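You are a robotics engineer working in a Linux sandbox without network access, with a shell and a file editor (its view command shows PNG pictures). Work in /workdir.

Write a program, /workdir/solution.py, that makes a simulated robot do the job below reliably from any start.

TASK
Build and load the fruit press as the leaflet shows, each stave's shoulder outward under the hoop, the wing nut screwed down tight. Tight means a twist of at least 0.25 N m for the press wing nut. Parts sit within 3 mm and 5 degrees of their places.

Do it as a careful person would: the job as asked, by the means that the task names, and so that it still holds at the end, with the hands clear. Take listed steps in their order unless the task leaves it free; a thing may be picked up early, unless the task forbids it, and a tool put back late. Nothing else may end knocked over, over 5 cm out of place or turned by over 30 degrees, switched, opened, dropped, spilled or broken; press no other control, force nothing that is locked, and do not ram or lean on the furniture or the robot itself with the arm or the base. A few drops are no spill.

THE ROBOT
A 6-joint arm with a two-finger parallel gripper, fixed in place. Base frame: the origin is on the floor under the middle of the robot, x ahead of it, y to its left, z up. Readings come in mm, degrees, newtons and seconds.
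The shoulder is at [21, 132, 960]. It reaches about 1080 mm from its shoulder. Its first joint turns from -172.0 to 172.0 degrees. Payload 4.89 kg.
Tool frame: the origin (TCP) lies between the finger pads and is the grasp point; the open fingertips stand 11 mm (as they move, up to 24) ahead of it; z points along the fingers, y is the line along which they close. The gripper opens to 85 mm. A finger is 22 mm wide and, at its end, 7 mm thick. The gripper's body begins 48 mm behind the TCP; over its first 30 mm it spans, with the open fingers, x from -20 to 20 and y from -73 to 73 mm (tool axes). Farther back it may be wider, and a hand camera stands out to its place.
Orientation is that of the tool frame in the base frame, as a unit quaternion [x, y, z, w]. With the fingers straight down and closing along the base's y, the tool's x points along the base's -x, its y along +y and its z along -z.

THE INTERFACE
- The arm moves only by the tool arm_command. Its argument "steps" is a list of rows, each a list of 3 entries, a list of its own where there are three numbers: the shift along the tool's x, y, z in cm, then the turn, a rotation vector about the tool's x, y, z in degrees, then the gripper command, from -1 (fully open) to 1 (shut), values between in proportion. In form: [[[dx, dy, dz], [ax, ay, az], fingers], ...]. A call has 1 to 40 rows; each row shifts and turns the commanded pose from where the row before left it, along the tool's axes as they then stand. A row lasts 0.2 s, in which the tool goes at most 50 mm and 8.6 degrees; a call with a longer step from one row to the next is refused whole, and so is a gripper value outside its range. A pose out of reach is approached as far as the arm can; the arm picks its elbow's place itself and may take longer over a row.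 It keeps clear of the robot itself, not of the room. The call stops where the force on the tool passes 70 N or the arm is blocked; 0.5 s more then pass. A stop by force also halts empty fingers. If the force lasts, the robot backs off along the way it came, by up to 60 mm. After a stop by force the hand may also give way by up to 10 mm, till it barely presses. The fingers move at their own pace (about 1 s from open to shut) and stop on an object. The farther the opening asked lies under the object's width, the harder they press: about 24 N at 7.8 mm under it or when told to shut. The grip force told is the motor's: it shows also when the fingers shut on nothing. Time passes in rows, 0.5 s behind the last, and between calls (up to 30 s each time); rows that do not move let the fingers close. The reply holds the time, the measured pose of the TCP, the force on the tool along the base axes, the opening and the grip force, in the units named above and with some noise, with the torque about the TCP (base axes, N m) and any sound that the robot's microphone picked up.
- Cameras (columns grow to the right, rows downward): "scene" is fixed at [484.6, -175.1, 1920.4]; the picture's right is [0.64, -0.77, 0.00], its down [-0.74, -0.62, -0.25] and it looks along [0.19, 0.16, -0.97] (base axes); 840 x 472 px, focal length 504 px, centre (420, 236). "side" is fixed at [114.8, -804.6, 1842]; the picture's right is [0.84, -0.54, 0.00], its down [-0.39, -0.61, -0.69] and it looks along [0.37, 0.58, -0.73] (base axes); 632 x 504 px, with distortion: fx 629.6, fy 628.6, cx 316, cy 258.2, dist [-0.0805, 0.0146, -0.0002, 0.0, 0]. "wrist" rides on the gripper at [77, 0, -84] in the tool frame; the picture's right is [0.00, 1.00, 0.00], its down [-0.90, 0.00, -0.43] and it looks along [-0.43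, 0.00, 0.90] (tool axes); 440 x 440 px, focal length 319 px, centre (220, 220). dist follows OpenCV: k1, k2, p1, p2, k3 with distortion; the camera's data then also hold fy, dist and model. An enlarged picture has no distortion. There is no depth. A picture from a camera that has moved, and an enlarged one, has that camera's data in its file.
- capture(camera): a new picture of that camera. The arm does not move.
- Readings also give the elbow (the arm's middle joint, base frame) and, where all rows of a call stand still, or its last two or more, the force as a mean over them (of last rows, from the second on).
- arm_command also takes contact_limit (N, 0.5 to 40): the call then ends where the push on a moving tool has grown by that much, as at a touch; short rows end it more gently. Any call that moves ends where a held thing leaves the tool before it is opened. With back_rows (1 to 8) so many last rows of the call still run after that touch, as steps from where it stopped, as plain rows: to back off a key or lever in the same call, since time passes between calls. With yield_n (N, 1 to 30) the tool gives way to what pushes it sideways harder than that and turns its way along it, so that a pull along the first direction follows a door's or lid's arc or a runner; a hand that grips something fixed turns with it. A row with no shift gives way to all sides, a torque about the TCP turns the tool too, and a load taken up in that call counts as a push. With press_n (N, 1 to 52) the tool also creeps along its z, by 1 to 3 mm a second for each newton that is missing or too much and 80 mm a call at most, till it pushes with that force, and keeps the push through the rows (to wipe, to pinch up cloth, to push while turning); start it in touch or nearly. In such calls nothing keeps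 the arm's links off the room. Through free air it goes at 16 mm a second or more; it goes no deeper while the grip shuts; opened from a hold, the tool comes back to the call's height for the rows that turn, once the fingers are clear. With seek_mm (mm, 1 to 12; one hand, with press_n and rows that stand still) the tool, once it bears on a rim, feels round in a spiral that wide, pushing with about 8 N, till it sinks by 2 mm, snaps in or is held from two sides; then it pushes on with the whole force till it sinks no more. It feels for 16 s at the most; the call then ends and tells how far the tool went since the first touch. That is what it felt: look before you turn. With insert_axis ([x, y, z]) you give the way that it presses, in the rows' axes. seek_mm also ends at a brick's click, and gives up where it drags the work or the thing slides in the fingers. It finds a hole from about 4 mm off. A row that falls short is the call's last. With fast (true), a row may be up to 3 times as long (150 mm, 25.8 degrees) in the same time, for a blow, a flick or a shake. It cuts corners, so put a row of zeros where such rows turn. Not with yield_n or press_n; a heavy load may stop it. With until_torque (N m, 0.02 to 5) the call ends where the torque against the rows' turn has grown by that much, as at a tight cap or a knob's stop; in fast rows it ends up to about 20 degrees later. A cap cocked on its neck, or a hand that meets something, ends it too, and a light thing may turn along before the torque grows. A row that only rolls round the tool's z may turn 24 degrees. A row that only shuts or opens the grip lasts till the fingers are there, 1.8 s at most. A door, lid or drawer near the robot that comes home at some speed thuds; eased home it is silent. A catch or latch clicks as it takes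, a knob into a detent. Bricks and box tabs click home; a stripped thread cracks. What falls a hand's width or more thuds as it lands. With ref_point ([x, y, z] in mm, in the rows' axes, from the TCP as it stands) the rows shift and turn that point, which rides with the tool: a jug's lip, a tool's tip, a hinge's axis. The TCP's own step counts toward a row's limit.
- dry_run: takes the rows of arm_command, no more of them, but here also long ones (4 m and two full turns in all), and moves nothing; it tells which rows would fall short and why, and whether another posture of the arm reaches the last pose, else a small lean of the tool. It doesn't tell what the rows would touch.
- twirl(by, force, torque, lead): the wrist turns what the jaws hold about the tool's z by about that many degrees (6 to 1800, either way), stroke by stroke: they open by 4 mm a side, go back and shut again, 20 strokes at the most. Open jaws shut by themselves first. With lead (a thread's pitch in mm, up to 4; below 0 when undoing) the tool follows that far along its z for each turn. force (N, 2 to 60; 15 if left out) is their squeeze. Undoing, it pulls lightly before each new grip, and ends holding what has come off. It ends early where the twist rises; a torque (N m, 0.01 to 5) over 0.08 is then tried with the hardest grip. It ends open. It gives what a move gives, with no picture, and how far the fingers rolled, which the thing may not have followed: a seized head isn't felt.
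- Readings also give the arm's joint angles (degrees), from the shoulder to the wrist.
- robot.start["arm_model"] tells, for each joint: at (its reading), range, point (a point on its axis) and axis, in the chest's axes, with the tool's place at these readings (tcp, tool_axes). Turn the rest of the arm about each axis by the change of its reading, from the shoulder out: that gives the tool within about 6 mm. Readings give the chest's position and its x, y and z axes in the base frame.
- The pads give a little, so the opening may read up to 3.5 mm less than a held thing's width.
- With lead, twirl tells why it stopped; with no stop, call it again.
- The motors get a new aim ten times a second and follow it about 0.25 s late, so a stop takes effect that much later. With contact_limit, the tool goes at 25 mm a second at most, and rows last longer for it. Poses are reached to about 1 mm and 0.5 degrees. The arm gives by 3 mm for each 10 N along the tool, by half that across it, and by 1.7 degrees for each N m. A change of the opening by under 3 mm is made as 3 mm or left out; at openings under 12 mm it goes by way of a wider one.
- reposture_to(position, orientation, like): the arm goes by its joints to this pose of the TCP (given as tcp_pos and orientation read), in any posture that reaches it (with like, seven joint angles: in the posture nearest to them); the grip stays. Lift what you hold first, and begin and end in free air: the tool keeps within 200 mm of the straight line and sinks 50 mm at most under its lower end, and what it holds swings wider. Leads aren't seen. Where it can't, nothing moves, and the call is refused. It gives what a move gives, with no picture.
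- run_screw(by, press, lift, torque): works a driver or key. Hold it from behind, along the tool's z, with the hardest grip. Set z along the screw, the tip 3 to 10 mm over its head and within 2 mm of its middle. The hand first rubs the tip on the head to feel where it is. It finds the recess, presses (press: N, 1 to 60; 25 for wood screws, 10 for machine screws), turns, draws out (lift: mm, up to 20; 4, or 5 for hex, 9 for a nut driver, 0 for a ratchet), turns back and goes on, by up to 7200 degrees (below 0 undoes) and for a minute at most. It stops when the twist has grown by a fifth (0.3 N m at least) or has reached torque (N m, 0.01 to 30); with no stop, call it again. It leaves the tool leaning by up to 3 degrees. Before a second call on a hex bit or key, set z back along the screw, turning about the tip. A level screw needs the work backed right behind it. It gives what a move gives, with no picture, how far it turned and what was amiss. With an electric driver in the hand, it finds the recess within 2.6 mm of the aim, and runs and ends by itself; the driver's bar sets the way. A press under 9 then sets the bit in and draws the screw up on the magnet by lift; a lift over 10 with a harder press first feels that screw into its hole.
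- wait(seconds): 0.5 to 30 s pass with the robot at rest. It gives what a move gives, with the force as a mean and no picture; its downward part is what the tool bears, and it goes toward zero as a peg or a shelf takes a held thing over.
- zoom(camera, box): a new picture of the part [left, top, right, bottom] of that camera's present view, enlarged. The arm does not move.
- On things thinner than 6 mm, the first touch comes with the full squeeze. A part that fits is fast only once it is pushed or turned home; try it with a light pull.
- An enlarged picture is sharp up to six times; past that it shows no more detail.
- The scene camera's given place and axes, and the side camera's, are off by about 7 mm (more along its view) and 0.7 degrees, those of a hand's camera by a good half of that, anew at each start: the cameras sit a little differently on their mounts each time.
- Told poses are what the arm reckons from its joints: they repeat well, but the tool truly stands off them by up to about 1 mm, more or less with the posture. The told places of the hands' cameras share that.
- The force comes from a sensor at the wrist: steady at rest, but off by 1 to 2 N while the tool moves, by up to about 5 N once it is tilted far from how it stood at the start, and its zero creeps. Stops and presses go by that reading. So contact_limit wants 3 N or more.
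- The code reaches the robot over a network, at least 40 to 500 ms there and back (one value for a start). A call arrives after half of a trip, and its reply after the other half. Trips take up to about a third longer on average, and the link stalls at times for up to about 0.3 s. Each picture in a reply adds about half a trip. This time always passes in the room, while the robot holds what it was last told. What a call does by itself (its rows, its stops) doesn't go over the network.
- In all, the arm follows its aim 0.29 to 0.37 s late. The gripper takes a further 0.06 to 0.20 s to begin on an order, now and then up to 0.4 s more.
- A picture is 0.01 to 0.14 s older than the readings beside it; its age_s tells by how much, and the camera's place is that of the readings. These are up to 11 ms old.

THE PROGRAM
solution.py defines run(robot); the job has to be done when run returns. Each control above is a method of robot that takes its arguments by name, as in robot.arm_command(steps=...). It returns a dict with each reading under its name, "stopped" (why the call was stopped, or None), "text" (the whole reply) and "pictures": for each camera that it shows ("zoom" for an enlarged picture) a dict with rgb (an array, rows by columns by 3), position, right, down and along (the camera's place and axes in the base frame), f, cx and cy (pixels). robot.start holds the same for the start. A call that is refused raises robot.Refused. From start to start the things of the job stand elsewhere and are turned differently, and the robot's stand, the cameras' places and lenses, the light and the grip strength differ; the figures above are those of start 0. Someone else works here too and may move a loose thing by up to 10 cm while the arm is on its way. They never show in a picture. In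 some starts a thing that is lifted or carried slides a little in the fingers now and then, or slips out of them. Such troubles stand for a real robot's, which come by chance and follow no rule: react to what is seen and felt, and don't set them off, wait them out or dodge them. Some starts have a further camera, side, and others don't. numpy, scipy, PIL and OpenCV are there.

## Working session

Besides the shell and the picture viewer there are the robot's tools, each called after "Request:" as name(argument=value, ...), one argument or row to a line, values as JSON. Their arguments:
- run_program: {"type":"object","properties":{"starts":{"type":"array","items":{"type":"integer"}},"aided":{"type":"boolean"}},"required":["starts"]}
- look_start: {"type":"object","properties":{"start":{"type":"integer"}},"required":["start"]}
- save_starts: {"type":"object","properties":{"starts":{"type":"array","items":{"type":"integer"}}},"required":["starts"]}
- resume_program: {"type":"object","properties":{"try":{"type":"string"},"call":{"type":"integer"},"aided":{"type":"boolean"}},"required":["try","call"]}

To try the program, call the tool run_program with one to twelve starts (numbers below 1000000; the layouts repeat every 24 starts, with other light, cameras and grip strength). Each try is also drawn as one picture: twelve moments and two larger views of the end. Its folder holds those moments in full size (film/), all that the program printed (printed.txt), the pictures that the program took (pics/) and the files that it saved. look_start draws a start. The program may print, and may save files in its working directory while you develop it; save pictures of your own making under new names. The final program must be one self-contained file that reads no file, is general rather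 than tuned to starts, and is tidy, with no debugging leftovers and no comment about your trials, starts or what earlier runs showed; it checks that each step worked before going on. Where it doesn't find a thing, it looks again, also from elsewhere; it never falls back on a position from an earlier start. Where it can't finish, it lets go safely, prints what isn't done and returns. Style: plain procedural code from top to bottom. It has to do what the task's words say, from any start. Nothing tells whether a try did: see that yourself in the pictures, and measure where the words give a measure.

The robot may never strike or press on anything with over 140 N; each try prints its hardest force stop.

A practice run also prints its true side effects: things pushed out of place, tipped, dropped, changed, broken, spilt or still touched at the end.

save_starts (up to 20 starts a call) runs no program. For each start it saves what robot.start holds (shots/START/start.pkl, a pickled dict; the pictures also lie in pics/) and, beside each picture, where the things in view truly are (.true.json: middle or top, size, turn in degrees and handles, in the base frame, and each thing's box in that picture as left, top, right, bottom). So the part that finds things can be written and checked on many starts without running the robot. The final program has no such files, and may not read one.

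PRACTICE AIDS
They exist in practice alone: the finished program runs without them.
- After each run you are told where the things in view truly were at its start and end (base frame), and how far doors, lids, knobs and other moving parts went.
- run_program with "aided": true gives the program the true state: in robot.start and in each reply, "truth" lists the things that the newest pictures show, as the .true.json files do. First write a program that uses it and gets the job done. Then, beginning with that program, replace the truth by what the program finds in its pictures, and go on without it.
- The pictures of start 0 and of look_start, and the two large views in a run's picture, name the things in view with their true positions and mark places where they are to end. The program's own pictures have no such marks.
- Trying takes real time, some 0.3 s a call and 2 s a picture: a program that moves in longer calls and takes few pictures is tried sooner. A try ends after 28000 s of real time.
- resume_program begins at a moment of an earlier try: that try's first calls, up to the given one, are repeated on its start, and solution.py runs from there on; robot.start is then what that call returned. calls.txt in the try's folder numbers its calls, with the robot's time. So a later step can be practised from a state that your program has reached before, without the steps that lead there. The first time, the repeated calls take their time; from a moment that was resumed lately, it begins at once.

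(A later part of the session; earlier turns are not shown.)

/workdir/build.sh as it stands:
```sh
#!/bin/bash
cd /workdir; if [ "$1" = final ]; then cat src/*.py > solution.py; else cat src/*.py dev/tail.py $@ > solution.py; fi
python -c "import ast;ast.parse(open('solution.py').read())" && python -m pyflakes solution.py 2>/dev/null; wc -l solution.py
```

```bash
cd /workdir; cat src/g_plan.py src/h_look.py
```

```text
# ---------------------------------------------------------------- planning grips

# For each kind: the tool's yaw, the point between the pads, the width there, a cost, how far the hand may
# lean, and by how much the thing is left to twist into line as the fingers shut.
GRIPS = {
    "pulp bundle": [(90, (-0.3, side * 22, 56), 39.7, 0, 30, 0) for side in (-1, 1)]
                   + [(90, (-2.2, side * 30, 56), 37.2, 4, 15, 0) for side in (-1, 1)]
                   + [(90, (0, 0, 48), 41, 0, 135, 0)],
    "board": [(90, (-0.7, side * 22, 12), 43.2, 0, 30, 0) for side in (-1, 1)]
             + [(90, (-2.1, side * 31, 12), 40.4, 4, 15, 0) for side in (-1, 1)]
             + [(90, (0, 0, 12), 44.4, 0, 135, 0)],
    "stave": [(90, (-1.8, 0, 92), 10, 0, 15, 0), (90, (-1.8, 0, 94.5), 10, 0.5, 60, 0),
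              (0, (-2, 0, 90), 29.6, 3, 135, 0), (90, (0, 0, 58), 13.4, 4, 135, 0), (0, (0, 0, 58), 29.6, 4, 135, 0)]
             + [(90, (-1.8, 0, 94.5), 10, 4 + abs(twist) / 6, 60, twist) for twist in (-45, -30, -15, 15, 30, 45)],
    "hoop": [(0, (side * 85, 0, 12), 16, 0, 45, 0) for side in (-1, 1)],
    "block": [(0, (offset, 0, 22), 22, abs(offset) / 15, 135, 0) for offset in (-28, -22, 0, 22, 28)]
             + [(90, (0, 0, 22), 78, 6, 60, 0)],
    "wing nut": [(0, (0, 0, 22), 36, 0, 180, 0)] + [(yaw, (0, 0, 22), 36, 2, 30, 0) for yaw in (-30, 30)]
                + [(yaw, (side * 54, 0, 26), 18, 12, 60, 0) for side in (-1, 1) for yaw in (-30, 0, 30)],
}


def obstacles(job, *ignored):
    return np.vstack([points_of(thing) for thing in job["things"] if not any(thing is other for other in ignored)])


def around(points, place, radius):
    return points[norm(points[:, :2] - place[:2]) < radius]


def clearance(job, tool, width, points, held=None):
    """The least gap, up to 25 mm, that the hand, the wrist and a held thing leave to the points and the table."""
    boxes = hand_boxes(width)
    slack = np.repeat([0.0, 4.0], [8, len(boxes) - 8])
    lowest = tool[2, 3] + np.minimum(boxes[:, 0] * tool[2, :3], boxes[:, 1] * tool[2, :3]).sum(1)
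    gaps = [25.0, (lowest[8:] - job["table"]).min() - 8]
    local = apply(inverse(tool), points)
    near = local[np.all((local > boxes[:, 0].min(0) - 25) & (local < boxes[:, 1].max(0) + 25), axis=1)]
    if len(near):
        gaps.append((norm(np.maximum(np.maximum(boxes[:, :1] - near, near - boxes[:, 1:]), 0)).min(1) - slack).min())
    joints = np.vstack([posture(job["arm"], tool)["joints"], apply(tool, (0, 0, -170))])
    high = points[points[:, 2] > joints[:, 2].min() - 95][::2]
    gaps.append(joints[:, 2].min() - job["table"] - 80)
    for a, b in zip(joints, joints[1:]) if len(high) else ():
        share = np.clip((high - a) @ (b - a) / norm(b - a) ** 2, 0, 1)
        gaps.append(norm(high - a - np.outer(share, b - a)).min() - 70)
    if held:
        kind = SHAPES[held["kind"]]
        near = apply(held["grip"], local)
        near = near[np.all(abs(near - kind["middle"]) < np.ptp(kind["corners"], axis=0) / 2 + 25, axis=1)]
        if len(near):
            gaps.append(outside(kind["planes"], near).min())
    return min(gaps)


def lowest_finger(tool, width):
    return min(apply(tool, box_corners(box))[:, 2].min() for box in hand_boxes(width)[:8])


def way_out(tool):
    """The steepest way up that leads along the pads."""
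    way = UP - tool[:3, 1] * tool[2, 1]
    return way / norm(way)


def column(job, tool, heights):
    return [drawn_in(job["arm"], shifted(tool, height * way_out(tool))) for height in heights]


def grips_for(job, thing):
    """The ways to take a thing as it lies, cheapest first: the tool's pose, also in the thing's frame, and more."""
    grips, frame = [], thing["pose"]
    for (yaw, point, width, cost, most, twist), side in itertools.product(GRIPS[thing["kind"]], (0, 180)):
        span = width + 26 * abs(direction(twist)[1])
        for lean in range(-most, most + 1, 15) if frame[2, 2] > 0.99 or not twist else ():
            tool = frame @ tool_pose(point, yaw + side + twist, lean) @ pose((0, 0, 11 - fingertip(width)))
            if tool[2, 2] > -0.49 or abs(tool[2, 1]) > 0.6:
                continue
            lift = max(0.0, job["table"] + 1.5 - lowest_finger(tool, width))
            if lift < 13:
                tool = shifted(tool, lift * way_out(tool))
                grips.append({"kind": thing["kind"], "tool": tool, "width": width, "span": span, "rough": cost > 6,
                              "grip": inverse(frame @ pose(point, twist) @ inverse(pose(point))) @ tool,
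                              "cost": cost + lean_cost(tool)})
    return sorted(grips, key=lambda grip: grip["cost"])


def lean_cost(tool):
    return (np.degrees(np.arccos(min(1.0, -tool[2, 2]))) / 15) ** 1.5 / 2


def room_to_take(job, grip, points):
    """The gap that the hand has in coming down for a grip, and the best opening for that."""
    tool = grip["tool"]
    if not reachable(job["arm"], shifted(tool, 30 * UP)):
        return 0.0, 0.0
    room, opening = max((min(clearance(job, tool, opening, points), (opening - grip["span"]) / 2), opening)
                        for opening in np.minimum(grip["span"] + np.array([22, 14, 9, 6]), 85))
    for frame in column(job, tool, (20, 45, 80)):
        if room > 0:
            room = min(room, clearance(job, frame, opening, points))
    return room, opening


def room_to_set(job, goal, grip, points):
    """The gap that the hand has when it lets a thing go at a goal."""
    tool = goal["pose"] @ grip["grip"]
    if tool[2, 2] > (-0.999 if goal.get("threaded") else -0.49) or grip["rough"] and "place" in goal:
        return 0.0
    if lowest_finger(tool, grip["width"]) < job["table"] + 1:
        return 0.0
    if not (reachable(job["arm"], tool) and reachable(job["arm"], shifted(tool, 110 * UP))):
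        return 0.0
    return min(clearance(job, shifted(tool, height * UP), grip["width"] + RELEASE, points) for height in (0, 20, 50))


def in_press(job, thing):
    return norm((middle_of(thing) - job["press"][:3, 3])[:2]) < 80


def make_goal(frame, cost, **more):
    """A pose to set a thing in. It sinks in there by entry, and waits for that at door's way from it.

    facing is a further cost, by the way that the hand's camera faces.
    """
    return {"pose": frame, "cost": cost, "entry": 0.0, "door": np.zeros(3), "facing": np.zeros(3), **more}


def plan_move(job, thing, goals, *ignored):
    """The cheapest grip that takes a thing and sets it at one of the goals, or None."""
    points, best = obstacles(job, thing, *ignored), None
    nearby = around(points, middle_of(thing), 400)
    scenes = [around(points, goal["pose"][:3, 3], 400) for goal in goals]
    least = min((goal["cost"] - norm(goal["facing"]) for goal in goals), default=0)
    for grip in grips_for(job, thing) if goals else ():
        if best and grip["cost"] + least + 1.5 >= best["total"]:
            break
        room, opening = room_to_take(job, grip, nearby)
        for goal, scene in zip(goals, scenes) if room > (LEAST_GAP if in_press(job, thing) else 2.5) else ():
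            tool = goal["pose"] @ grip["grip"]
            turn = abs(posture(job["arm"], tool)["roll"] - posture(job["arm"], grip["tool"])["roll"])
            total = grip["cost"] + 12 / room + goal["cost"] + lean_cost(tool) + turn / 300 + tool[:3, 0] @ goal["facing"]
            if not best or total + 0.4 < best["total"]:
                gap = room_to_set(job, goal, grip, scene)
                if gap > LEAST_GAP and (not best or total + 4 / gap < best["total"]):
                    best = dict(grip, opening=opening, goal=goal, total=total + 4 / gap)
    return best


def free_spots(job, thing, attitude):
    """Goals on the bare table where a thing would rest in an attitude, clear of all else and within easy reach."""
    kind, spots = SHAPES[thing["kind"]], job["bare"][::7]
    reach = norm(spots - job["arm"]["axis"][:2])
    spots = spots[on_table(job, spots, 70) & (reach > 480) & (reach < 820)]
    resting = laid_flat(job, thing["kind"], attitude)
    resting[:2, 3] -= apply(resting, kind["middle"])[:2]
    others = obstacles(job, thing)[::9, :2]
    room = np.array([norm(others - spot).min() for spot in spots]) - norm(apply(resting, kind["corners"])[:, :2]).max()
    away = norm(spots - middle_of(thing)[:2])
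    costs = away / 150 + 200 / np.clip(room, 1, 80) + 2 * ~on_table(job, spots, 130)
    costs += 9 * (away < 90) * (thing["pose"][2, 2] > 0.99)
    goals = []
    while len(goals) < 32 and costs.min() < 20:
        spot, cost = spots[costs.argmin()], costs.min()
        goals += [make_goal(pose((*spot, 0), yaw) @ resting, cost) for yaw in range(0, 360, 45)]
        costs[norm(spots - spot) < 60] = 99
    return goals


# ---------------------------------------------------------------- planning paths

def travel(job, goal):
    """Moves the hand to a pose in free air, over all that stands between."""
    points, held = obstacles(job), job["held"]
    width = job["width"] if held else max(job["width"], job["opening"])
    lowest = max(job["aim"][2, 3], goal[2, 3])
    if norm(goal[:2, 3] - job["aim"][:2, 3]) > 60:
        lowest = max(lowest, job["table"] + 145)
    for height in lowest + np.arange(0, 300, 20):
        out, back = ([drawn_in(job["arm"], shifted(end, lift * UP)) for lift in np.linspace(0, height - end[2, 3], 4)]
                     for end in (job["aim"], goal))
        across = swing_path(job["arm"], out[-1], back[-1])
        if all(clearance(job, frame, width, points, held) > 16 for frame in across[:-1]):
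            break
    out, back = (way[1:] + way[-1:] if way[-1][2, 3] - way[0][2, 3] > 3 else [] for way in (out, back))
    return move(job, out + across + back[::-1] + [goal])


def look_from(job, target, side, distance, slant=25.5):
    """Takes the camera to where it sees a target from that side of the line from the robot."""
    radial = heading(target - job["arm"]["axis"])
    eye = target + distance * (np.cos(np.radians(slant)) * UP - np.sin(np.radians(slant)) * direction(radial + side))
    while True:
        sight = target - eye
        tool = tool_pose((0, 0, 0), heading(sight), np.degrees(np.arctan2(norm(sight[:2]), -sight[2])) - 25.5)
        tool[:3, 3] = eye - apply(tool, CAMERA_PLACE)
        if posture(job["arm"], tool)["spare"] < 8:
            eye = eye - 10 * direction(radial)
        elif job["things"] and clearance(job, tool, 85, obstacles(job)) < 20:
            eye = eye + 10 * UP
        else:
            break
    job["opening"] = job["opening"] if job["held"] else 85
    return travel(job, tool)


def open_way(job, start, goal):
    """Points along a way for the held thing that keeps off other things and the table's edges."""
    cell, low, held = 10.0, job["bare"].min(0) - 60, job["held"]
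    places = low + cell * np.stack(np.indices(((job["bare"].max(0) + 60 - low) // cell).astype(int)), axis=-1)
    heights, points = np.zeros(places.shape[:2]), obstacles(job)

    def index(place):
        return tuple(np.clip(np.round((place[..., :2] - low) / cell).astype(int), 0, np.array(heights.shape) - 1).T)

    def widened(radius):
        span = np.arange(-(radius // cell), radius // cell + 1) * cell
        return ndimage.maximum_filter(heights, footprint=np.hypot(*np.meshgrid(span, span)) <= radius)

    np.maximum.at(heights, index(points), points[:, 2] - job["table"])
    lift = np.maximum(widened(norm(SHAPES[held["kind"]]["corners"][:, :2]).max() + 22), widened(75) - held["grip"][2, 3] - 25)
    edge = (places @ job["edges"][:, :2].T + job["edges"][:, 2]).max(-1)
    costs = 1 + ndimage.gaussian_filter(lift, 1) / 20 + widened(70) / 150 + np.maximum(0, edge / 60 + 2) ** 2
    costs += np.maximum(0, abs(norm(places - job["arm"]["axis"][:2]) - 660) - 220) / 10
    steps = np.array([(i, j) for i in (-1, 0, 1) for j in (-1, 0, 1) if i or j])
    total = np.full(costs.shape, np.inf)
    for _ in range(sum(costs.shape)):
        total[index(goal)] = 0
        options = np.array([np.roll(total, -step, (0, 1)) + np.hypot(*step) * costs for step in steps])
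        total = options.min(0)
    way = [index(start)]
    while way[-1] != index(goal):
        way.append(tuple((way[-1] + steps[options[:, *way[-1]].argmin()]) % costs.shape))
    way = ndimage.gaussian_filter1d(places[tuple(np.transpose(way))], 1.5, axis=0, mode="nearest")
    return np.vstack([start[:2], way[2:-2], goal[:2]])


def poses_along(kind, way, start, goal, turn, delay):
    """A thing's poses along a way, at the height of the start; it turns by an angle on the middle stretch."""
    marks = np.r_[0, np.cumsum(norm(np.diff(way, axis=0)))]
    first, last = max(min(40, marks[-1] / 3), delay * marks[-1]), marks[-1] - min(45, marks[-1] / 3)
    unturned = pose(yaw=-turn) @ goal
    count = int(max((last - first) / 20, np.hypot(turn, norm(turn_between(start, unturned))) / 7)) + 2
    stations = np.r_[np.linspace(0, first, int(first / 15) + 2)[:-1], np.linspace(first, last, count),
                     np.linspace(last, marks[-1], 6)[1:]]
    frames = []
    for mark in stations:
        share = np.clip((mark - first) / max(last - first, 1e-6), 0, 1)
        frame = pose(yaw=share * turn) @ blend(start, unturned, share)
        middle = [np.interp(mark, marks, way[:, 0]), np.interp(mark, marks, way[:, 1]), apply(start, kind["middle"])[2]]
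        frames.append(shifted(frame, middle - apply(frame, kind["middle"])))
    return frames, np.clip(np.minimum(stations, marks[-1] - stations) / 3, 2, 15)


def lowest_safe(job, tool, margin, points):
    """How high the tool has to be for the hand and the held thing to keep a margin from the points."""
    held = job["held"]
    corners = apply(tool @ inverse(held["grip"]), SHAPES[held["kind"]]["corners"])
    hanging = tool[2, 3] - min(corners[:, 2].min(), lowest_finger(tool, job["width"]))
    points = around(points, tool[:3, 3], 330)
    height = around(points, tool[:3, 3], 200)[:, 2].max(initial=job["table"]) + hanging + 25
    while height > job["table"] + hanging:
        gap = clearance(job, shifted(tool, (height - tool[2, 3]) * UP), job["width"], points, held) - margin
        if gap < 0:
            return height + 3
        height -= max(3, gap)
    return job["table"] + hanging


def carry(job, goal):
    """Carries the held thing to a pose, low and round what stands about."""
    held, kind, points = job["held"], SHAPES[job["held"]["kind"]], obstacles(job)
    start, end = job["aim"] @ inverse(held["grip"]), apply(goal, kind["middle"])
    way = open_way(job, apply(start, kind["middle"]), end)
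    change = Rotation.from_matrix(goal[:3, :3] @ start[:3, :3].T).as_quat()
    turn = wrapped(2 * heading(change[[3, 2]]))
    for angle, delay in itertools.product((turn, turn - np.copysign(360, turn)), (0, 0.3, 0.55)):
        frames, margins = poses_along(kind, way, start, goal, angle, delay)
        tools = [frame @ held["grip"] for frame in frames]
        if all(reachable(job["arm"], tool, 1) and tool[2, 2] < -0.4 for tool in tools):
            break
    else:
        return move(job, column(job, job["aim"], (5, 20, 50)), step=25) and travel(job, goal @ held["grip"])
    heights = np.array([lowest_safe(job, tool, margin, points) for tool, margin in zip(tools, margins)]) + 7
    heights[:3] = np.maximum(heights[:3], job["aim"][2, 3] + 6)
    heights[-6:] = np.maximum(heights[-6:], (goal @ held["grip"])[2, 3])
    heights = ndimage.grey_closing(ndimage.maximum_filter1d(heights, 3), 5)
    path = [drawn_in(job["arm"], shifted(tool, (height - tool[2, 3]) * UP), 1) for tool, height in zip(tools, heights)]
    return (move(job, column(job, job["aim"], [4]) + path[:-4], step=21)
            and move(job, path[-4:] + [goal @ held["grip"]], step=10, contact_limit=TOUCH))


# ---------------------------------------------------------------- looking round

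def find_base(job):
    """Finds the red base from the starting height, and the table's colour round it."""
    height, views = job["tool"][2, 3], []
    for row in ([(590, 170), (620, 0), (590, -170)], [(480, -420), (450, 0), (480, 420)]):
        for x, y in row:
            move(job, swing_path(job["arm"], job["aim"], tool_pose((x, y, height))))
            views.append(take_view(job))
        low = np.array([400, -600, height - 650])
        volume = evidence(views, [view["colours"]["red"] for view in views], low, low + (700, 1200, 400), 10.0) ** 2
        radii = norm(np.stack(np.mgrid[-12:13, -12:13], axis=-1)) * 10
        disc = np.where(radii < 92, 1.0, -0.5 * (radii < 120)) / np.sum(radii < 92)
        response = cv2.filter2D(np.ascontiguousarray(volume), -1, disc)
        if response.max() > 0.4:
            break
    else:
        return None
    top = low + 10 * np.array(np.unravel_index(response.argmax(), response.shape))
    ring = top + [radius * direction(angle) for radius in range(130, 260, 8) for angle in range(0, 360, 3)] - 45 * UP
    tints = np.vstack([sample(log_colours(view["rgb"]), project(view, ring))[sample(view["clear"], project(view, ring)) > 0.9]
                       for view in views])[:, :2]
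    job["cast"] = np.median(tints, axis=0)
    for radius in (0.1, 0.05, 0.03):
        job["cast"] = np.median(tints[norm(tints - job["cast"]) < radius], axis=0)
    cover([], [prepare_view(job, view) for view in views])
    guesses = [pose(top - 45 * UP, yaw) for yaw in range(0, 360, 30)]
    return best_fit("base", guesses, views, (30, 30, 30, 0.01, 0.01, 20), (20, 14, 9, 6, 4))


def calibrate(job, base):
    """Measures the base and the error of the camera's mount from all sides."""
    job["table"] = base["pose"][2, 3]
    spindle = {"kind": "spindle", "pose": base["pose"] @ pose(FLOOR_OVER_TABLE * UP)}
    job["things"], views = [base, spindle], []
    top = apply(base["pose"], 55 * UP)
    for side, distance, slant in ((100, 300, 25.5), (0, 380, 6), (0, 290, 25.5), (0, 310, 48), (-80, 300, 25.5), (-155, 300, 25.5)):
        look_from(job, top, side, distance, slant)
        views.append(take_view(job, top, 115))
    mount = fit(base, views, (20, 20, 20, 0.01, 0.01, 5), (12, 8, 6, 4, 3), mount=job["mount"])
    job["mount"] = fit(base, views, (20, 20, 20, 0.01, 0.01, 5), (3, 2, 2, 1.5, 1, 1, 0.7, 0.7), top_edges, mount)
    job["table"] = base["pose"][2, 3]
    job["press"] = spindle["pose"] = base["pose"] @ pose(FLOOR_OVER_TABLE * UP)
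    cover([], views)
    return judge(base, views) > 0.45


def survey(job, side=0.0):
    """Looks over the whole table from a side, and notes what is on it."""
    middle, views = np.r_[job["press"][:2, 3], job["table"]], []
    for x, turn, row in ((-70, 20, range(-520, 601, 220)), (170, -20, range(580, -521, -220))):
        for y in row:
            look_from(job, middle + (x, y, 0), side + turn, 440)
            views.append(take_view(job))
    low, high = middle + (-330, -750, 0), middle + (460, 800, 190)
    if "edges" not in job:
        map_table(job, views, low, high)
    look_again(job, views, low + 2 * UP, high, 8)


def inspect(job, place, sides=(-50, 50), distance=280, slant=25.5):
    """Looks at a place from near by."""
    target, views = np.r_[place[:2], max(place[2], job["table"] + 25)], []
    for side in sides:
        look_from(job, target, side, distance, slant)
        views.append(take_view(job))
    low = np.r_[place[:2] - 170, job["table"] + 2]
    look_again(job, views, low, low + (340, 340, 190), 3)
    return views


def study(job, thing):
    """Looks at a thing before it is taken, and from more sides if it has tumbled. False where it isn't there."""
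    if thing["pose"][2, 2] > 0.99:
        inspect(job, middle_of(thing))
    if is_known(job, thing) and thing["pose"][2, 2] <= 0.99:
        inspect(job, middle_of(thing), (-125, -45, 45, 125), 240, 38)
    return is_known(job, thing)
```

```bash
cd /workdir; cat src/i_steps.py; cat dev/tail.py; cat lf lg
```

```text
# ---------------------------------------------------------------- taking and setting down

def holding(job):
    """Whether the shut fingers still have something between them."""
    if job["width"] < 4:
        job["held"] = None
    return job["held"] is not None


def held_pose(job):
    return job["tool"] @ inverse(job["held"]["grip"])


def held_view(job):
    kind = SHAPES[job["held"]["kind"]]
    return take_view(job, apply(held_pose(job), kind["middle"]), kind["radius"] + 15)


def note_held(job):
    """Notes the outline of a thing as the camera shows it just after the grip, before it can slide."""
    view, thing = held_view(job), {"kind": job["held"]["kind"], "pose": held_pose(job)}
    points, normals, image = silhouette_edges(thing, view)
    scale = scale_at(view, middle_of(thing))
    pixels, falls = find_edges(view, points, normals, image, 2.5 * scale, max(2.0, scale))
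    seen = apply(inverse(view["camera"]), points)
    seen[:, :2] = (pixels - view["centre"]) * seen[:, 2:] / view["f"]
    job["held"]["outline"] = apply(inverse(thing["pose"]) @ view["camera"], seen)[falls > 0.2], normals[falls > 0.2]


def measure_held(job):
    """Looks how far the held thing has slid in the fingers, by the outline that was noted."""
    view, held, tries = held_view(job), job["held"], []
    points, normals = held["outline"]
    image, pads = likeness(held["kind"], view), job["tool"] @ pose((0, 0, fingertip(job["width"]) - 8))
    for sag, droop, reach in [(0, 0, 2), (0, 0, 8), (7, 0, 6), (0, 9, 6), (0, -9, 6)] if len(points) > 20 else ():
        thing = {"kind": held["kind"], "pose": pads @ pose((0, 0, sag), pitch=droop) @ inverse(pads) @ held_pose(job)}
        fit(thing, [view], GRIPPED, (reach, 0.7 * reach, 0.4 * reach + 0.5, 1.2, 1, 0.7),
            lambda thing, _: (apply(thing["pose"], points), normals, image), about=pads)
        scale, placed = scale_at(view, middle_of(thing)), apply(thing["pose"], points)
        pixels, falls = find_edges(view, placed, normals, image, 2.5 * scale, max(2.0, scale))
        match = np.mean((falls > 0.15) / (1 + (norm(pixels - project(view, placed)) / (0.4 * scale)) ** 2))
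        tries.append((match - 0.03 * (reach > 2), thing["pose"]))
    match, frame = max(tries, key=lambda one: one[0], default=(0, None))
    if match > 0.45:
        held["grip"] = inverse(frame) @ job["tool"]
    return match


def trimmed(job, goal, point):
    """The goal, shifted by as much as a point that rides with the tool lags behind its aim."""
    return shifted(goal, (apply(job["aim"], point) - apply(job["tool"], point)).clip(-2, 2))


def take(job, thing, plan):
    """Grips a thing after a last look from above it. False where it wasn't there."""
    tool = plan["tool"]
    job["opening"] = plan["opening"]
    if not travel(job, column(job, tool, [80])[0]):
        return False
    view = take_view(job)
    cover([other for other in job["things"] if other is not thing], [view])
    found = best_fit(thing["kind"], [thing["pose"]], [view], (2, 2, 0.1, 0.1, 0.1, 3), (3, 2, 1))
    if found["sights"] > 0.25 and found["score"] < 0.5 * thing["score"]:
        return False
    move(job, column(job, tool, (55, 35)), step=20)
    if move(job, [trimmed(job, tool, np.zeros(3))], step=5, contact_limit=5):
        set_grip(job, 0)
        if abs(job["width"] - plan["width"]) < 4:
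            job["held"] = dict(plan, grip=plan["grip"] @ inverse(tool) @ job["tool"], moves=thing.get("moves", 0) + 1)
            forget(job, thing)
            note_held(job)
            return True
        set_grip(job, plan["opening"])
    move(job, column(job, job["aim"], (20, 50, 80)), step=20)
    return False


def let_go(job):
    """Opens the fingers a little and draws the hand up; gives the thing as it was left."""
    thing = {"kind": job["held"]["kind"], "pose": held_pose(job), "moves": job["held"]["moves"], "score": 0.5}
    set_grip(job, min(85, job["width"] + RELEASE))
    job["held"] = None
    job["things"].append(thing)
    move(job, column(job, job["aim"], (8, 20, 40, 70, 100)), step=20)
    return thing


def lower(job, goal, entry):
    """Lowers the held thing till it bears. True where that is on the goal, and not on the rim of its entry."""
    tool = goal @ job["held"]["grip"]
    foot = inverse(job["held"]["grip"])[:3, 3]
    over = max(entry + 4, held_pose(job)[2, 3] - goal[2, 3] - 3)
    if move(job, [trimmed(job, shifted(tool, over * UP), foot)], step=5, contact_limit=TOUCH):
        tool = trimmed(job, tool, foot)
        move(job, [shifted(tool, (entry + 3) * UP), shifted(tool, -15 * UP)], step=2, contact_limit=TOUCH)
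    return holding(job) and held_pose(job)[2, 3] - goal[2, 3] < (9.0 if entry != THREAD_LEAD_IN else 3.5)


def waiting_pose(job, goal):
    """Where the held thing is measured before it goes in: over its goal, or a stave out where its foot shows."""
    frame = shifted(goal["pose"], (goal["entry"] + 12) * UP + goal["door"])
    tool = frame @ job["held"]["grip"]
    rise = lowest_safe(job, tool, 4, obstacles(job)) - tool[2, 3] if norm(goal["door"]) else 0
    return shifted(frame, max(0, rise) * UP)


def set_down(job, goal):
    """Carries the held thing to a goal and feels for its seat there. False where it finds none or is lost."""
    frame = goal["pose"]
    if norm(held_pose(job)[:3, 3] - frame[:3, 3]) < 6 and norm(turn_between(held_pose(job), frame)) < 8:
        move(job, [shifted(job["aim"], 4 * UP)])
        return holding(job) and lower(job, frame, 0.0)
    for _ in range(3):
        if carry(job, waiting_pose(job, goal)) or not holding(job):
            break
        move(job, column(job, job["aim"], [15]), step=10)
        if holding(job):
            measure_held(job)
    else:
        return False
    for ahead, aside in FEELERS:
        if not holding(job):
            break
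        measure_held(job)
        along = np.cross((frame @ job["held"]["grip"])[:3, 1], UP)
        if lower(job, shifted(frame, ahead * along + aside * np.cross(UP, along)), goal["entry"]):
            return True
        if holding(job):
            back = waiting_pose(job, goal) @ job["held"]["grip"]
            raised = shifted(job["aim"], max(5, back[2, 3] - job["aim"][2, 3]) * UP)
            move(job, [raised, shifted(back, (raised[2, 3] - back[2, 3]) * UP)], step=10)
    return False


def put_aside(job):
    """Stands the held thing on a free spot of the table, or failing that lets it go where it bears."""
    thing = {"kind": job["held"]["kind"], "pose": held_pose(job)}
    points = obstacles(job)
    spot = next((spot for attitude in (pose(), thing["pose"]) for spot in free_spots(job, thing, attitude)
                 if room_to_set(job, spot, job["held"], points) > 8), None)
    if not (spot and set_down(job, spot)) and holding(job):
        move(job, [shifted(job["aim"], (job["table"] + 10 - job["aim"][2, 3]) * UP)], step=5, contact_limit=TOUCH)
    return let_go(job) if holding(job) else None


def look_for_fallen(job, name):
    """Looks for a part that has slipped out of the hand, and whether it has upset the press."""
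    below = np.r_[job["tool"][:2, 3], job["table"] + 45]
    move(job, column(job, job["aim"], (20, 60, 100)), step=20)
    if norm(below - job["press"][:3, 3]) < 150:
        check_press(job)
    inspect(job, below, (-80, 0, 80), 330)
    if short_of(job, [name]):
        survey(job)


def carry_out(job, thing, plan):
    """Takes a thing to the plan's goal and checks it there."""
    if not take(job, thing, plan):
        return
    goal = plan["goal"]
    if not set_down(job, goal) or goal.get("threaded") and not start_nut(job):
        if not (holding(job) and put_aside(job)):
            look_for_fallen(job, thing["kind"])
    elif not goal.get("threaded"):
        thing = let_go(job)
        if "place" in goal:
            thing.update(place=goal["place"], goal=goal["pose"], pose=goal["pose"])
            check_place(job, thing)


# ---------------------------------------------------------------- checking the press

def press_views(job, height, sides):
    target, views = apply(job["press"], height * UP), []
    for side in sides:
        look_from(job, target, side, 270)
        views.append(take_view(job, target, 110))
    return views


def in_place(job, thing, views):
    """Whether the views show a part at its goal; if they don't, it counts as loose again."""
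    name, goal = thing["kind"], thing["goal"]
    cover([other for other in job["things"] if other is not thing], views)
    found = best_fit(name, [goal], views, (0.3, 0.3, 6, 1, 1, 1) if name == "stave" else STACKED, (4, 3, 2, 1.5, 1))
    if found["score"] < 0.75 and name not in ("stave", "hoop"):
        guesses = [goal @ pose((x, y, 0), yaw) for x in (-5, 5) for y in (-5, 5) for yaw in (-12, 0, 12)]
        found = max(found, best_fit(name, guesses, views, STACKED, (7, 5, 3, 2, 1.5, 1)), key=lambda one: one["score"])
    error = middle_of(found) - apply(goal, SHAPES[name]["middle"])
    thing["check"] = dict(found, pose=inverse(goal) @ found["pose"])
    limit = 2.6 if name in ("stave", "hoop") or thing["moves"] > 3 else 1.8
    if found["sights"] < 0.5 or (found["score"] > (0.2 if name == "hoop" else 0.5) and norm(error[:2]) < limit
                                 and error[2] < 4 and norm(turn_between(goal, found["pose"])) < 3.5):
        return True
    thing.update(found, left=thing.pop("place"))
    return False


def check_place(job, thing):
    """Looks at a part that has just been set in the press."""
    if thing["kind"] != "stave":
        return in_place(job, thing, press_views(job, middle_of(thing)[2] - job["press"][2, 3], (-50, 50)))


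def check_press(job):
    """Looks from all round at the parts in the press that nothing lies on."""
    placed = [thing for thing in job["things"] if "place" in thing]
    views = press_views(job, 70, (-140, -45, 45, 140)) if placed else []
    top = [thing for thing in placed if thing["place"][0] == placed[-1]["place"][0]]
    return all([in_place(job, thing, views) for thing in top])


# ---------------------------------------------------------------- the wing nut

def round_spindle(job, tool, angle):
    """Poses that take the tool round the spindle by an angle, clockwise as seen from above."""
    parts = np.linspace(0, angle, int(abs(angle) / 4.7) + 2)[1:]
    return [job["press"] @ pose(yaw=-part) @ inverse(job["press"]) @ tool for part in parts]


def stroke(job):
    """Presses on the nut and turns it as far as the wrist goes. False where the twist rises first."""
    angle = STROKE_END - posture(job["arm"], job["tool"])["roll"]
    return move(job, round_spindle(job, job["aim"], angle), press_n=6, until_torque=0.15)


def start_nut(job):
    """Turns the held nut on to the thread, and tries with a light pull whether it has caught."""
    for _ in range(3):
        if stroke(job):
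            if not move(job, [shifted(job["aim"], 9 * UP)], step=1, contact_limit=11):
                return holding(job)
        elif holding(job):
            move(job, round_spindle(job, job["aim"], STROKE_START - posture(job["arm"], job["tool"])["roll"]))
        if not (holding(job) and move(job, [shifted(job["aim"], 25 * UP)], step=5, contact_limit=11)
                and set_down(job, job["held"]["goal"])):
            break
    return False


def grip_anew(job):
    """Lets go of the nut, turns back over its wings by half a turn and grips it again."""
    tool = tool_pose((*job["press"][:2, 3], job["tool"][2, 3]), heading(job["tool"][:3, 0]))
    set_grip(job, job["held"]["width"] + 10)
    job["aim"] = job["tool"]
    raised = shifted(job["aim"], 28 * UP)
    move(job, [raised, raised] + round_spindle(job, raised, -180)[::3][:-1] + [shifted(tool, 28 * UP)], step=15, turn=20)
    move(job, [trimmed(job, tool, np.zeros(3))], step=5, contact_limit=TOUCH)
    set_grip(job, 0)


def tighten(job):
    """Turns on degree by degree till the nut bears the twist wanted."""
    for _ in range(20):
        move(job, round_spindle(job, job["aim"], 1.0))
        if job["torque"][2] > TIGHT:
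            return True
    return False


def screw_down(job):
    """Screws the started nut down on the blocks, tightens it and lets go. False where it isn't tight."""
    top, tight = job["tool"][2, 3], False
    for _ in range(24):
        if posture(job["arm"], job["tool"])["roll"] > STROKE_END - 90:
            grip_anew(job)
        tight = holding(job) and not stroke(job) and tighten(job)
        if tight or not holding(job):
            break
    down = top - job["tool"][2, 3]
    set_grip(job, job["width"] + 14)
    job["held"], job["aim"] = None, job["tool"]
    move(job, column(job, job["aim"], (10, 30, 60)), step=20)
    return tight and down > 6


# ---------------------------------------------------------------- the leaflet's steps

def leaflet_steps():
    """Each step's words, its kind of part, how deep the parts sink in, and their places in the press's frame."""
    pile = BUNDLE_HEIGHT + BOARD_HEIGHT
    return [
        ("the pulp bundles", "pulp bundle", POCKET_DEPTH, [pose(29.5 * direction(yaw), yaw) for yaw in (90, 270)]),
        ("the boards", "board", 0, [pose(31 * direction(yaw) + BUNDLE_HEIGHT * UP, yaw) for yaw in (90, 270)]),
        ("the staves", "stave", POCKET_DEPTH, [pose(POCKET_RADIUS * direction(yaw), yaw) for yaw in range(18, 360, 36)]),
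        ("the hoop", "hoop", 25, [pose(SHOULDER * UP, 90)]),
        ("the lower blocks", "block", 0, [pose((side * BLOCK_OFFSET, 0, pile), 90) for side in (1, -1)]),
        ("the upper blocks", "block", 0, [pose((0, side * BLOCK_OFFSET, pile + BLOCK_SIDE)) for side in (1, -1)]),
        ("the wing nut", "wing nut", THREAD_LEAD_IN, [pose((SPINDLE_TOP - THREAD_LEAD_IN) * UP)]),
    ]


def open_goals(job, step):
    """The goals for the places of a step that are still empty."""
    words, name, entry, places = step
    filled = [thing["place"][1] for thing in job["things"] if thing.get("place", [None])[0] == words]
    goals = []
    for index, place in enumerate(places):
        if index in filled:
            continue
        frame, turns = job["press"] @ place, [0]
        goal = make_goal(frame, 0.5, entry=entry, place=(words, index))
        if name == "stave":
            before, after = ((index + side) % len(places) in filled for side in (-1, 1))
            goal.update(cost=1.5 - 0.7 * (before or after), facing=0.4 * (before - after) * frame[:3, 1],
                        door=30 * frame[:3, 0])
        elif name == "wing nut":
            tool = frame @ tool_pose((0, 0, 0))
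            turn = posture(job["arm"], tool)["roll"] - STROKE_START
            turns = [turn, turn + 180]
            goal.update(cost=5, facing=-5 * (pose(yaw=turn) @ tool)[:3, 0], threaded=True)
        elif name in ("hoop", "block"):
            turns = [0, 180]
        goals += [dict(goal, pose=frame @ pose(yaw=turn)) for turn in turns]
    return goals


def plan_aside(job, thing, *ignored):
    """A plan that stands a thing on a free spot, or else lays it there as it lies now."""
    plan = plan_move(job, thing, free_spots(job, thing, pose()), *ignored)
    if not plan and thing["pose"][2, 2] < 0.99:
        spots = free_spots(job, thing, thing["pose"])
        for spot in spots:
            spot["cost"] += 4 * spot["pose"][:3, 2] @ direction(heading(spot["pose"][:3, 3])) + 4
        plan = plan_move(job, thing, spots, *ignored)
    return plan


def in_the_way(job, plan, others):
    """Those of the others that leave the hand no room to carry out a plan."""
    return [other for other in others if room_to_take(job, plan, points_of(other))[0] <= 2.5
            or room_to_set(job, plan["goal"], plan, points_of(other)) <= LEAST_GAP]


def make_way(job, thing, goals, depth=0):
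    """A thing to set aside, with its plan: the one that can't be put in as it stands, or one in its way."""
    others = [other for other in job["things"] if is_loose(other) and other is not thing]
    wish = plan_move(job, thing, goals, *others)
    crowded = wish and any(room_to_set(job, wish["goal"], wish, points_of(other)) <= LEAST_GAP for other in others)
    if not (crowded or wish and thing.get("moves", 0) > 1) and (plan := plan_aside(job, thing)):
        return thing, plan
    wish = wish or plan_aside(job, thing, *others)
    for other in in_the_way(job, wish, others) if wish and depth < 2 else ():
        if study(job, other) and (found := make_way(job, other, [], depth + 1))[1]:
            return found
    return thing, None


def next_part(job, name):
    """The loose part of a kind to take next: the one nearest to the press that hasn't given trouble."""
    def order(thing):
        return not in_press(job, thing), thing.get("tries", 0), norm(middle_of(thing) - job["press"][:3, 3])
    return min((thing for thing in job["things"] if thing["kind"] == name and is_loose(thing)), key=order, default=None)


def clear_round_press(job):
    """Sets aside those parts that the hand could not take once the basket stands."""
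    basket = np.vstack([apply(job["press"] @ place, SHAPES[name]["surface"])
                        for _, name, _, places in leaflet_steps()[:4] for place in places])
    for _ in range(6):
        hemmed = [thing for thing in job["things"] if thing["kind"] in ("block", "wing nut") and not any(
            room_to_take(job, grip, basket)[0] > 5 for grip in grips_for(job, thing) if grip["cost"] < 3)]
        hemmed = [thing for thing in hemmed if norm(middle_of(thing) - job["press"][:3, 3]) < 200]
        if hemmed and study(job, hemmed[0]):
            thing, plan = make_way(job, hemmed[0], [])
            if not plan:
                return
            carry_out(job, thing, plan)


def do_step(job, step):
    """Fills the places of one step. False where it had to give up."""
    name, surveys = step[1], 0
    if name == "stave":
        clear_round_press(job)
    for _ in range(20 + 4 * len(step[3])):
        goals = open_goals(job, step)
        if not goals:
            if name != "stave" or check_press(job):
                return True
            continue
        thing = next_part(job, name)
        if not thing:
            surveys += 1
            if surveys > 4:
                return False
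            survey(job, (0, 40, -40)[surveys % 3])
            continue
        if not study(job, thing):
            continue
        thing["tries"] = thing.get("tries", 0) + 1
        for goal in goals:
            goal["cost"] += norm(goal["pose"][:3, 3] - thing["pose"][:3, 3]) / (5 if in_press(job, thing) else 200)
        goals = sorted(goals, key=lambda goal: goal["cost"]) if thing["pose"][2, 2] > 0.95 else []
        plan = plan_move(job, thing, goals)
        if not plan and "left" in thing and norm(thing["pose"][:3, 3] - thing["goal"][:3, 3]) < 3:
            thing["place"] = thing["left"]
        elif not plan and (thing["tries"] > 1 or next_part(job, name) is thing):
            thing, plan = make_way(job, thing, goals)
        if plan:
            carry_out(job, thing, plan)
        if job["held"]:
            return screw_down(job)
        if thing.get("tries", 0) > 3 and is_loose(thing):
            forget(job, thing)
    return False


def begin(robot):
    job = {"robot": robot, "arm": measure_arm(robot.start), "opening": 85.0, "mount": np.zeros(6),
           "cast": np.zeros(2), "things": [], "held": None, "chance": np.random.default_rng(0)}
    take_reading(job, robot.start)
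    job["aim"] = job["tool"]
    return job


def run(robot):
    job = begin(robot)
    base = find_base(job)
    if not base or not calibrate(job, base):
        print("Not done: the press was not found.")
        return
    survey(job)
    if short_of(job, GRIPS):
        survey(job, 40)
    steps = leaflet_steps()
    while steps and do_step(job, steps[0]):
        del steps[0]
    move(job, column(job, job["aim"], [80]))
    print("Not done: " + ", ".join(step[0] for step in steps) + "." if steps else "The press is built and tight.")


# ======================= development wrapper =======================
import pickle as _pk, time as _time, copy as _copy
np.set_printoptions(suppress=True, precision=1, linewidth=200)
_P = {'depth': 0}
class _Proxy:
    def __init__(s, robot): s._r = robot; s.start = robot.start; s.Refused = robot.Refused; s.n = 0; s.t = 0; s.truth = robot.start.get('truth'); s.log = open('calls.log', 'w')
    def __getattr__(s, name):
        def call(**kw):
            r = getattr(s._r, name)(**kw); s.n += 1; s.t = r.get('time_s') or s.t
            if 'truth' in r: s.truth = r['truth']
            known = ('text','truth','pictures','stopped','chest axes','chest position','elbow','joint angles','orientation','time_s','tcp_pos','ft_force','wrist_torque','grip_width','finger_force',"joints allow a turn about the tool's z of",'taken')
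            a = {k: (len(v) if k == 'steps' else v) for k, v in kw.items()}
            st = (r.get('stopped') or '').replace('the force on the tool changed by as much as was asked', 'TOUCH').replace("; the commanded pose now lies on the row's line, as far along as the tool got", '')
            ex = {k: v for k, v in r.items() if k not in known and k != 'mean force' and 'times; it has' not in k and not k.startswith('stopped in')} or ''
            s.log.write('#%d %s %s t%s p%s F%s T%s w%s/%s %s %s\n' % (s.n, name[:4], a, r.get('time_s'), r.get('tcp_pos'), r.get('ft_force'), r.get('wrist_torque'), r.get('grip_width'), r.get('finger_force'), st, ex)); s.log.flush()
            if ex or (st and 'TOUCH' not in st and 'torque grew' not in st): _log('!!', st, ex, r.get('tcp_pos'), 'w', r.get('grip_width'))
            return r
        return call
def _log(*a):
    if 'p' in _P: _P['f'].write('#%d t%d ' % (_P['p'].n, _P['p'].t) + ' '.join(str(x) for x in a) + '\n'); _P['f'].flush()
def _e(T): return '%s%s' % (T[:3, 3], Rotation.from_matrix(T[:3, :3]).as_euler('ZYX', degrees=True))
def _t(t): return t and '%s %s s%.2f f%.2f v%.1f' % (t['kind'], _e(t['pose']), t.get('score', -1), t.get('fill', -1), t.get('sights', -1))
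def _state(job): return _copy.deepcopy({k: v for k, v in job.items() if k != 'robot'})
def _wrap(name, after):
    f = globals().get(name)
    if not f: return
    def g(job, *a, **k):
        before = _copy.deepcopy(job['held']) if isinstance(job, dict) and 'held' in job else None
        n = len(job.get('things', [])); t0 = _time.process_time()
        r = f(job, *a, **k); _P['dt'] = _time.process_time() - t0; after(job, r, before, *a); return r
    globals()[name] = g
def _view(job, v, b, *a):
    p = _P['p']; v['n'] = p.n
    _pk.dump({**{k: v[k] for k in ('told','camera','f','rgb','tool','width','centre','n')}, 'truth': p.truth, 'job': {k: x for k, x in _state(job).items() if k != 'bare' or 'bare' not in _P}}, open('v%04d.pkl' % p.n, 'wb'))
    if 'bare' in job: _P['bare'] = 1
_wrap('take_view', _view)
_wrap('calibrate', lambda job, r, b, base: _log('calibrate', r, _t(base), job['mount']))
_wrap('survey', lambda job, r, b, *a: _log('survey %.0fs' % _P['dt'], 'short', short_of(job, SHAPES), ' '.join('%s%d' % (t['kind'][:2], 100 * t.get('score', 0)) for t in job['things'] if 'place' not in t)))
_wrap('inspect', lambda job, r, b, place, *a: _log('inspect %.0fs' % _P['dt'], place[:2].round(), [v['n'] for v in r], ' '.join('%s%d' % (t['kind'][:2], 100 * t.get('score', 0)) for t in sorted(job['things'], key=lambda t: norm(middle_of(t) - place)) if is_loose(t) and norm(middle_of(t) - place) < 170), 'short', short_of(job, SHAPES)))
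def _plan(p): return 'grip %s w%.0f o%.0f c%.1f -> %s' % (_e(p['grip']), p['width'], p['opening'], p['total'], p['goal'].get('place', (0, _e(p['goal']['pose'])))[1])
_wrap('take', lambda job, r, b, t, p: _log('TAKE', r, _t(t), _plan(p), 'w', job['width']))
def _held(job, r, b, *a):
    d = b['grip'] @ inverse(job['held']['grip']); k = SHAPES[b['kind']]
    tr = [t for t in _P['p'].truth or [] if norm(np.array(t['centre']) - apply(held_pose(job), k['middle'])) < 20]
    big = norm(d[:3, 3]) > 2 or norm(turn_between(np.eye(4), d)) > 2 or r < 0.6
    _log('  held', b['kind'][:2], '%.2f' % r, _e(d), 'w', job['width'], 'err', *(tr and (apply(inverse(held_pose(job)), tr[0]['centre']) - k['middle'], tr[0]['tilt'], round(np.degrees(np.arccos(min(1, held_pose(job)[2, 2]))))) or ()), 'SLID' if big else '')
_wrap('measure_held', _held)
_wrap('lower', lambda job, r, b, goal, *a: _log('  lower', r, job['held'] and (inverse(goal) @ held_pose(job))[:3, 3]))
_wrap('carry', lambda job, r, b, *a: _log('  carry', r, '%.1fs' % _P['dt'], job['tool'][:3, 3].round()))
_wrap('make_way', lambda job, r, b, *a: _log('make_way %.0fs' % _P['dt'], _t(r[0]), bool(r[1])))
_wrap('do_step', lambda job, r, b, step: (_log('STEP', step[0], r), _pk.dump(_state(job), open('state_%04d.pkl' % _P['p'].n, 'wb'))))
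_wrap('in_place', lambda job, r, b, t, v: _log('  CHECK', r, _t(t['check'])))
_wrap('tighten', lambda job, r, b: _log('  tighten', r, job['tool'][2, 3].round(1), job['torque'].tolist()))
_wrap('stroke', lambda job, r, b: _P['f'].write('[%.1f %.2f]' % (job['tool'][2, 3], job['torque'][2])))
for _n in ('start_nut', 'screw_down', 'look_for_fallen', 'check_press', 'put_aside'):
    _wrap(_n, lambda job, r, b, *a, _n=_n: _log(' ', _n, r if not isinstance(r, dict) else _t(r), *[_t(x) for x in a if isinstance(x, dict) and 'kind' in x and 'pose' in x]))
_run = run
def run(robot):
    _P['f'] = open('log.txt', 'w'); _P['p'] = _Proxy(robot)
    try: (globals().get('_test') or _run)(_P['p'])
    finally: _log('END cpu %.0f' % _time.process_time())
#!/bin/bash
# troubles only
for r in "$@"; do echo "== $r"; /workdir/lg $r 'CHECK False|TAKE F|make|STEP.*False|!!|fallen|aside|SLID|nut False|tighten|surv|lower F|carry F' 170 | sed -e 's/^\[.*\]#/#/' -e 's/; the commanded pose.*measured one//' -e 's/ grip \[.*//' -e 's/ ba[0-9]* sp0//'; done
#!/bin/bash
# compact log view: lg RUN [grep pattern]
sed -e 's/  */ /g' -e 's/\[ /[/g' -e 's/ \]/]/g' -e 's/short \[\]//' -e 's/ f-*[01]\.[0-9]* v-*[0-9.]*//g' -e 's/array//g' -e 's/ t[0-9]* / /' /workdir/runs/$1*/log.txt | grep -E "${2:-.}" | cut -c1-${3:-190}
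```

```bash
cd /workdir; ./build.sh
```

```text
1694 solution.py
```

Request:
run_program(
  starts=[26,28,29],
  aided=true,
)

```text
start 26: the program ran to its end; ended at 1658 s after 579 calls; force stops 0; side effects: none; picture: runs/018_start26/film.png
truly, at the start (base frame, mm): oak stave middle [695.0, 253.0, 792.0], turned -61.0 degrees; oak stave middle [646.0, 65.0, 792.0], turned -177.0 degrees; oak stave middle [940.0, 337.0, 792.0], turned -91.0 degrees; oak stave middle [877.0, 52.0, 792.0], turned -171.0 degrees; oak stave middle [805.0, 442.0, 792.0], turned -174.0 degrees; oak stave middle [628.0, 252.0, 792.0], turned -71.0 degrees; oak stave middle [941.0, 289.0, 792.0], turned 137.0 degrees; oak stave middle [906.0, -63.0, 792.0], turned 171.0 degrees; oak stave middle [845.0, 127.0, 792.0], turned 162.0 degrees; oak stave middle [864.0, 420.0, 792.0], turned -105.0 degrees; pulp bundle middle [593.0, 2.0, 771.0], turned -98.0 degrees; half-moon board middle [629.0, 349.0, 747.0], turned -93.0 degrees; pulp bundle middle [665.0, 183.0, 771.0], turned 93.0 degrees; half-moon board middle [649.0, 500.0, 747.0], turned 153.0 degrees; press block middle [774.0, -178.0, 751.0], turned 145.0 degrees; press block middle [580.0, -398.0, 751.0], turned 59.0 degrees
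truly, at the end (base frame, mm): oak stave middle [798.0, -52.0, 834.0], turned -54.0 degrees; oak stave middle [772.0, 145.0, 747.0], turned 144.0 degrees; oak stave middle [723.0, 52.0, 834.0], turned 125.0 degrees; oak stave middle [798.0, 52.0, 834.0], turned 56.0 degrees; oak stave middle [699.0, -19.0, 834.0], turned -163.0 degrees; oak stave middle [760.0, -64.0, 834.0], turned -90.0 degrees; oak stave middle [760.0, 64.0, 834.0], turned 90.0 degrees; oak stave middle [821.0, -20.0, 834.0], turned -17.0 degrees; oak stave middle [821.0, 19.0, 834.0], turned 18.0 degrees; oak stave middle [700.0, 20.0, 834.0], turned 162.0 degrees; pulp bundle middle [761.0, -29.0, 813.0], turned -90.0 degrees; half-moon board middle [760.0, -31.0, 851.0], turned -90.0 degrees; pulp bundle middle [761.0, 29.0, 813.0], turned 89.0 degrees; half-moon board middle [761.0, 31.0, 851.0], turned 90.0 degrees; press block middle [774.0, -178.0, 751.0], turned 145.0 degrees; press block middle [580.0, -398.0, 751.0], turned 59.0 degrees
Not done: the staves, the hoop, the lower blocks, the upper blocks, the wing nut.

start 28: the program ran to its end; ended at 1891 s after 668 calls; force stops 0; side effects: none; picture: runs/018_start28/film.png
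truly, at the start (base frame, mm): oak stave middle [799.0, 11.0, 792.0], turned 29.0 degrees; oak stave middle [961.0, 121.0, 792.0], turned 108.0 degrees; oak stave middle [659.0, -11.0, 792.0], turned -17.0 degrees; oak stave middle [648.0, -109.0, 792.0], turned 31.0 degrees; oak stave middle [1020.0, 294.0, 792.0], turned -47.0 degrees; oak stave middle [690.0, 363.0, 792.0], turned 150.0 degrees; oak stave middle [621.0, 347.0, 792.0], turned -144.0 degrees; oak stave middle [703.0, -8.0, 792.0], turned 37.0 degrees; oak stave middle [785.0, 188.0, 792.0], turned 8.0 degrees; oak stave middle [759.0, 61.0, 792.0], turned 109.0 degrees; pulp bundle middle [917.0, 10.0, 771.0], turned 71.0 degrees; half-moon board middle [695.0, 204.0, 747.0], turned -77.0 degrees; pulp bundle middle [673.0, 127.0, 771.0], turned 94.0 degrees; half-moon board middle [738.0, 300.0, 747.0], turned -89.0 degrees; press block middle [632.0, -468.0, 751.0], turned -77.0 degrees; press block middle [994.0, -304.0, 751.0], turned 26.0 degrees
truly, at the end (base frame, mm): oak stave middle [749.0, -80.0, 834.0], turned 163.0 degrees; oak stave middle [871.0, -80.0, 834.0], turned 19.0 degrees; oak stave middle [848.0, -152.0, 834.0], turned -54.0 degrees; oak stave middle [810.0, -36.0, 834.0], turned 90.0 degrees; oak stave middle [810.0, -164.0, 835.0], turned -89.0 degrees; oak stave middle [749.0, -120.0, 834.0], turned -162.0 degrees; oak stave middle [772.0, -152.0, 834.0], turned -126.0 degrees; oak stave middle [773.0, -48.0, 834.0], turned 126.0 degrees; oak stave middle [871.0, -120.0, 834.0], turned -18.0 degrees; oak stave middle [847.0, -48.0, 834.0], turned 55.0 degrees; pulp bundle middle [811.0, -71.0, 813.0], turned 90.0 degrees; half-moon board middle [810.0, -132.0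, 851.0], turned -91.0 degrees; pulp bundle middle [809.0, -129.0, 813.0], turned -90.0 degrees; half-moon board middle [810.0, -70.0, 851.0], turned 89.0 degrees; press block middle [810.0, -121.0, 891.0], turned -1.0 degrees; press block middle [832.0, -100.0, 869.0], turned 90.0 degrees
The press is built and tight.

start 29: the program ran to its end; ended at 1683 s after 567 calls; force stops 0; side effects: none; picture: runs/018_start29/film.png
truly, at the start (base frame, mm): oak stave middle [799.0, -69.0, 792.0], turned -88.0 degrees; oak stave middle [607.0, -4.0, 798.0], turned -149.0 degrees; oak stave middle [779.0, -16.0, 792.0], turned 80.0 degrees; oak stave middle [626.0, 252.0, 792.0], turned 0.0 degrees; oak stave middle [473.0, 127.0, 792.0], turned 109.0 degrees; oak stave middle [587.0, 108.0, 792.0], turned -142.0 degrees; oak stave middle [748.0, 392.0, 792.0], turned -55.0 degrees; oak stave middle [617.0, 193.0, 792.0], turned -116.0 degrees; oak stave middle [657.0, 411.0, 792.0], turned 64.0 degrees; oak stave middle [638.0, 66.0, 792.0], turned 138.0 degrees; pulp bundle middle [512.0, -12.0, 771.0], turned 156.0 degrees; half-moon board middle [860.0, 322.0, 747.0], turned 139.0 degrees; pulp bundle middle [509.0, 251.0, 771.0], turned 111.0 degrees; half-moon board middle [522.0, 404.0, 747.0], turned -16.0 degrees; press block middle [684.0, -281.0, 751.0], turned 7.0 degrees; press block middle [778.0, -187.0, 751.0], turned -171.0 degrees
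truly, at the end (base frame, mm): oak stave middle [721.0, -120.0, 834.0], turned -18.0 degrees; oak stave middle [660.0, -164.0, 835.0], turned -90.0 degrees; oak stave middle [697.0, -152.0, 835.0], turned -55.0 degrees; oak stave middle [599.0, -80.0, 834.0], turned 162.0 degrees; oak stave middle [660.0, -36.0, 834.0], turned 90.0 degrees; oak stave middle [697.0, -48.0, 834.0], turned 54.0 degrees; oak stave middle [600.0, -120.0, 834.0], turned -162.0 degrees; oak stave middle [622.0, -48.0, 834.0], turned 125.0 degrees; oak stave middle [623.0, -152.0, 834.0], turned -126.0 degrees; oak stave middle [721.0, -80.0, 834.0], turned 18.0 degrees; pulp bundle middle [660.0, -129.0, 813.0], turned -91.0 degrees; half-moon board middle [660.0, -68.0, 851.0], turned 90.0 degrees; pulp bundle middle [660.0, -71.0, 813.0], turned 91.0 degrees; half-moon board middle [660.0, -131.0, 851.0], turned -90.0 degrees; press block middle [639.0, -100.0, 869.0], turned 90.0 degrees; press block middle [680.0, -100.0, 869.0], turned -90.0 degrees
The press is built and tight.
```

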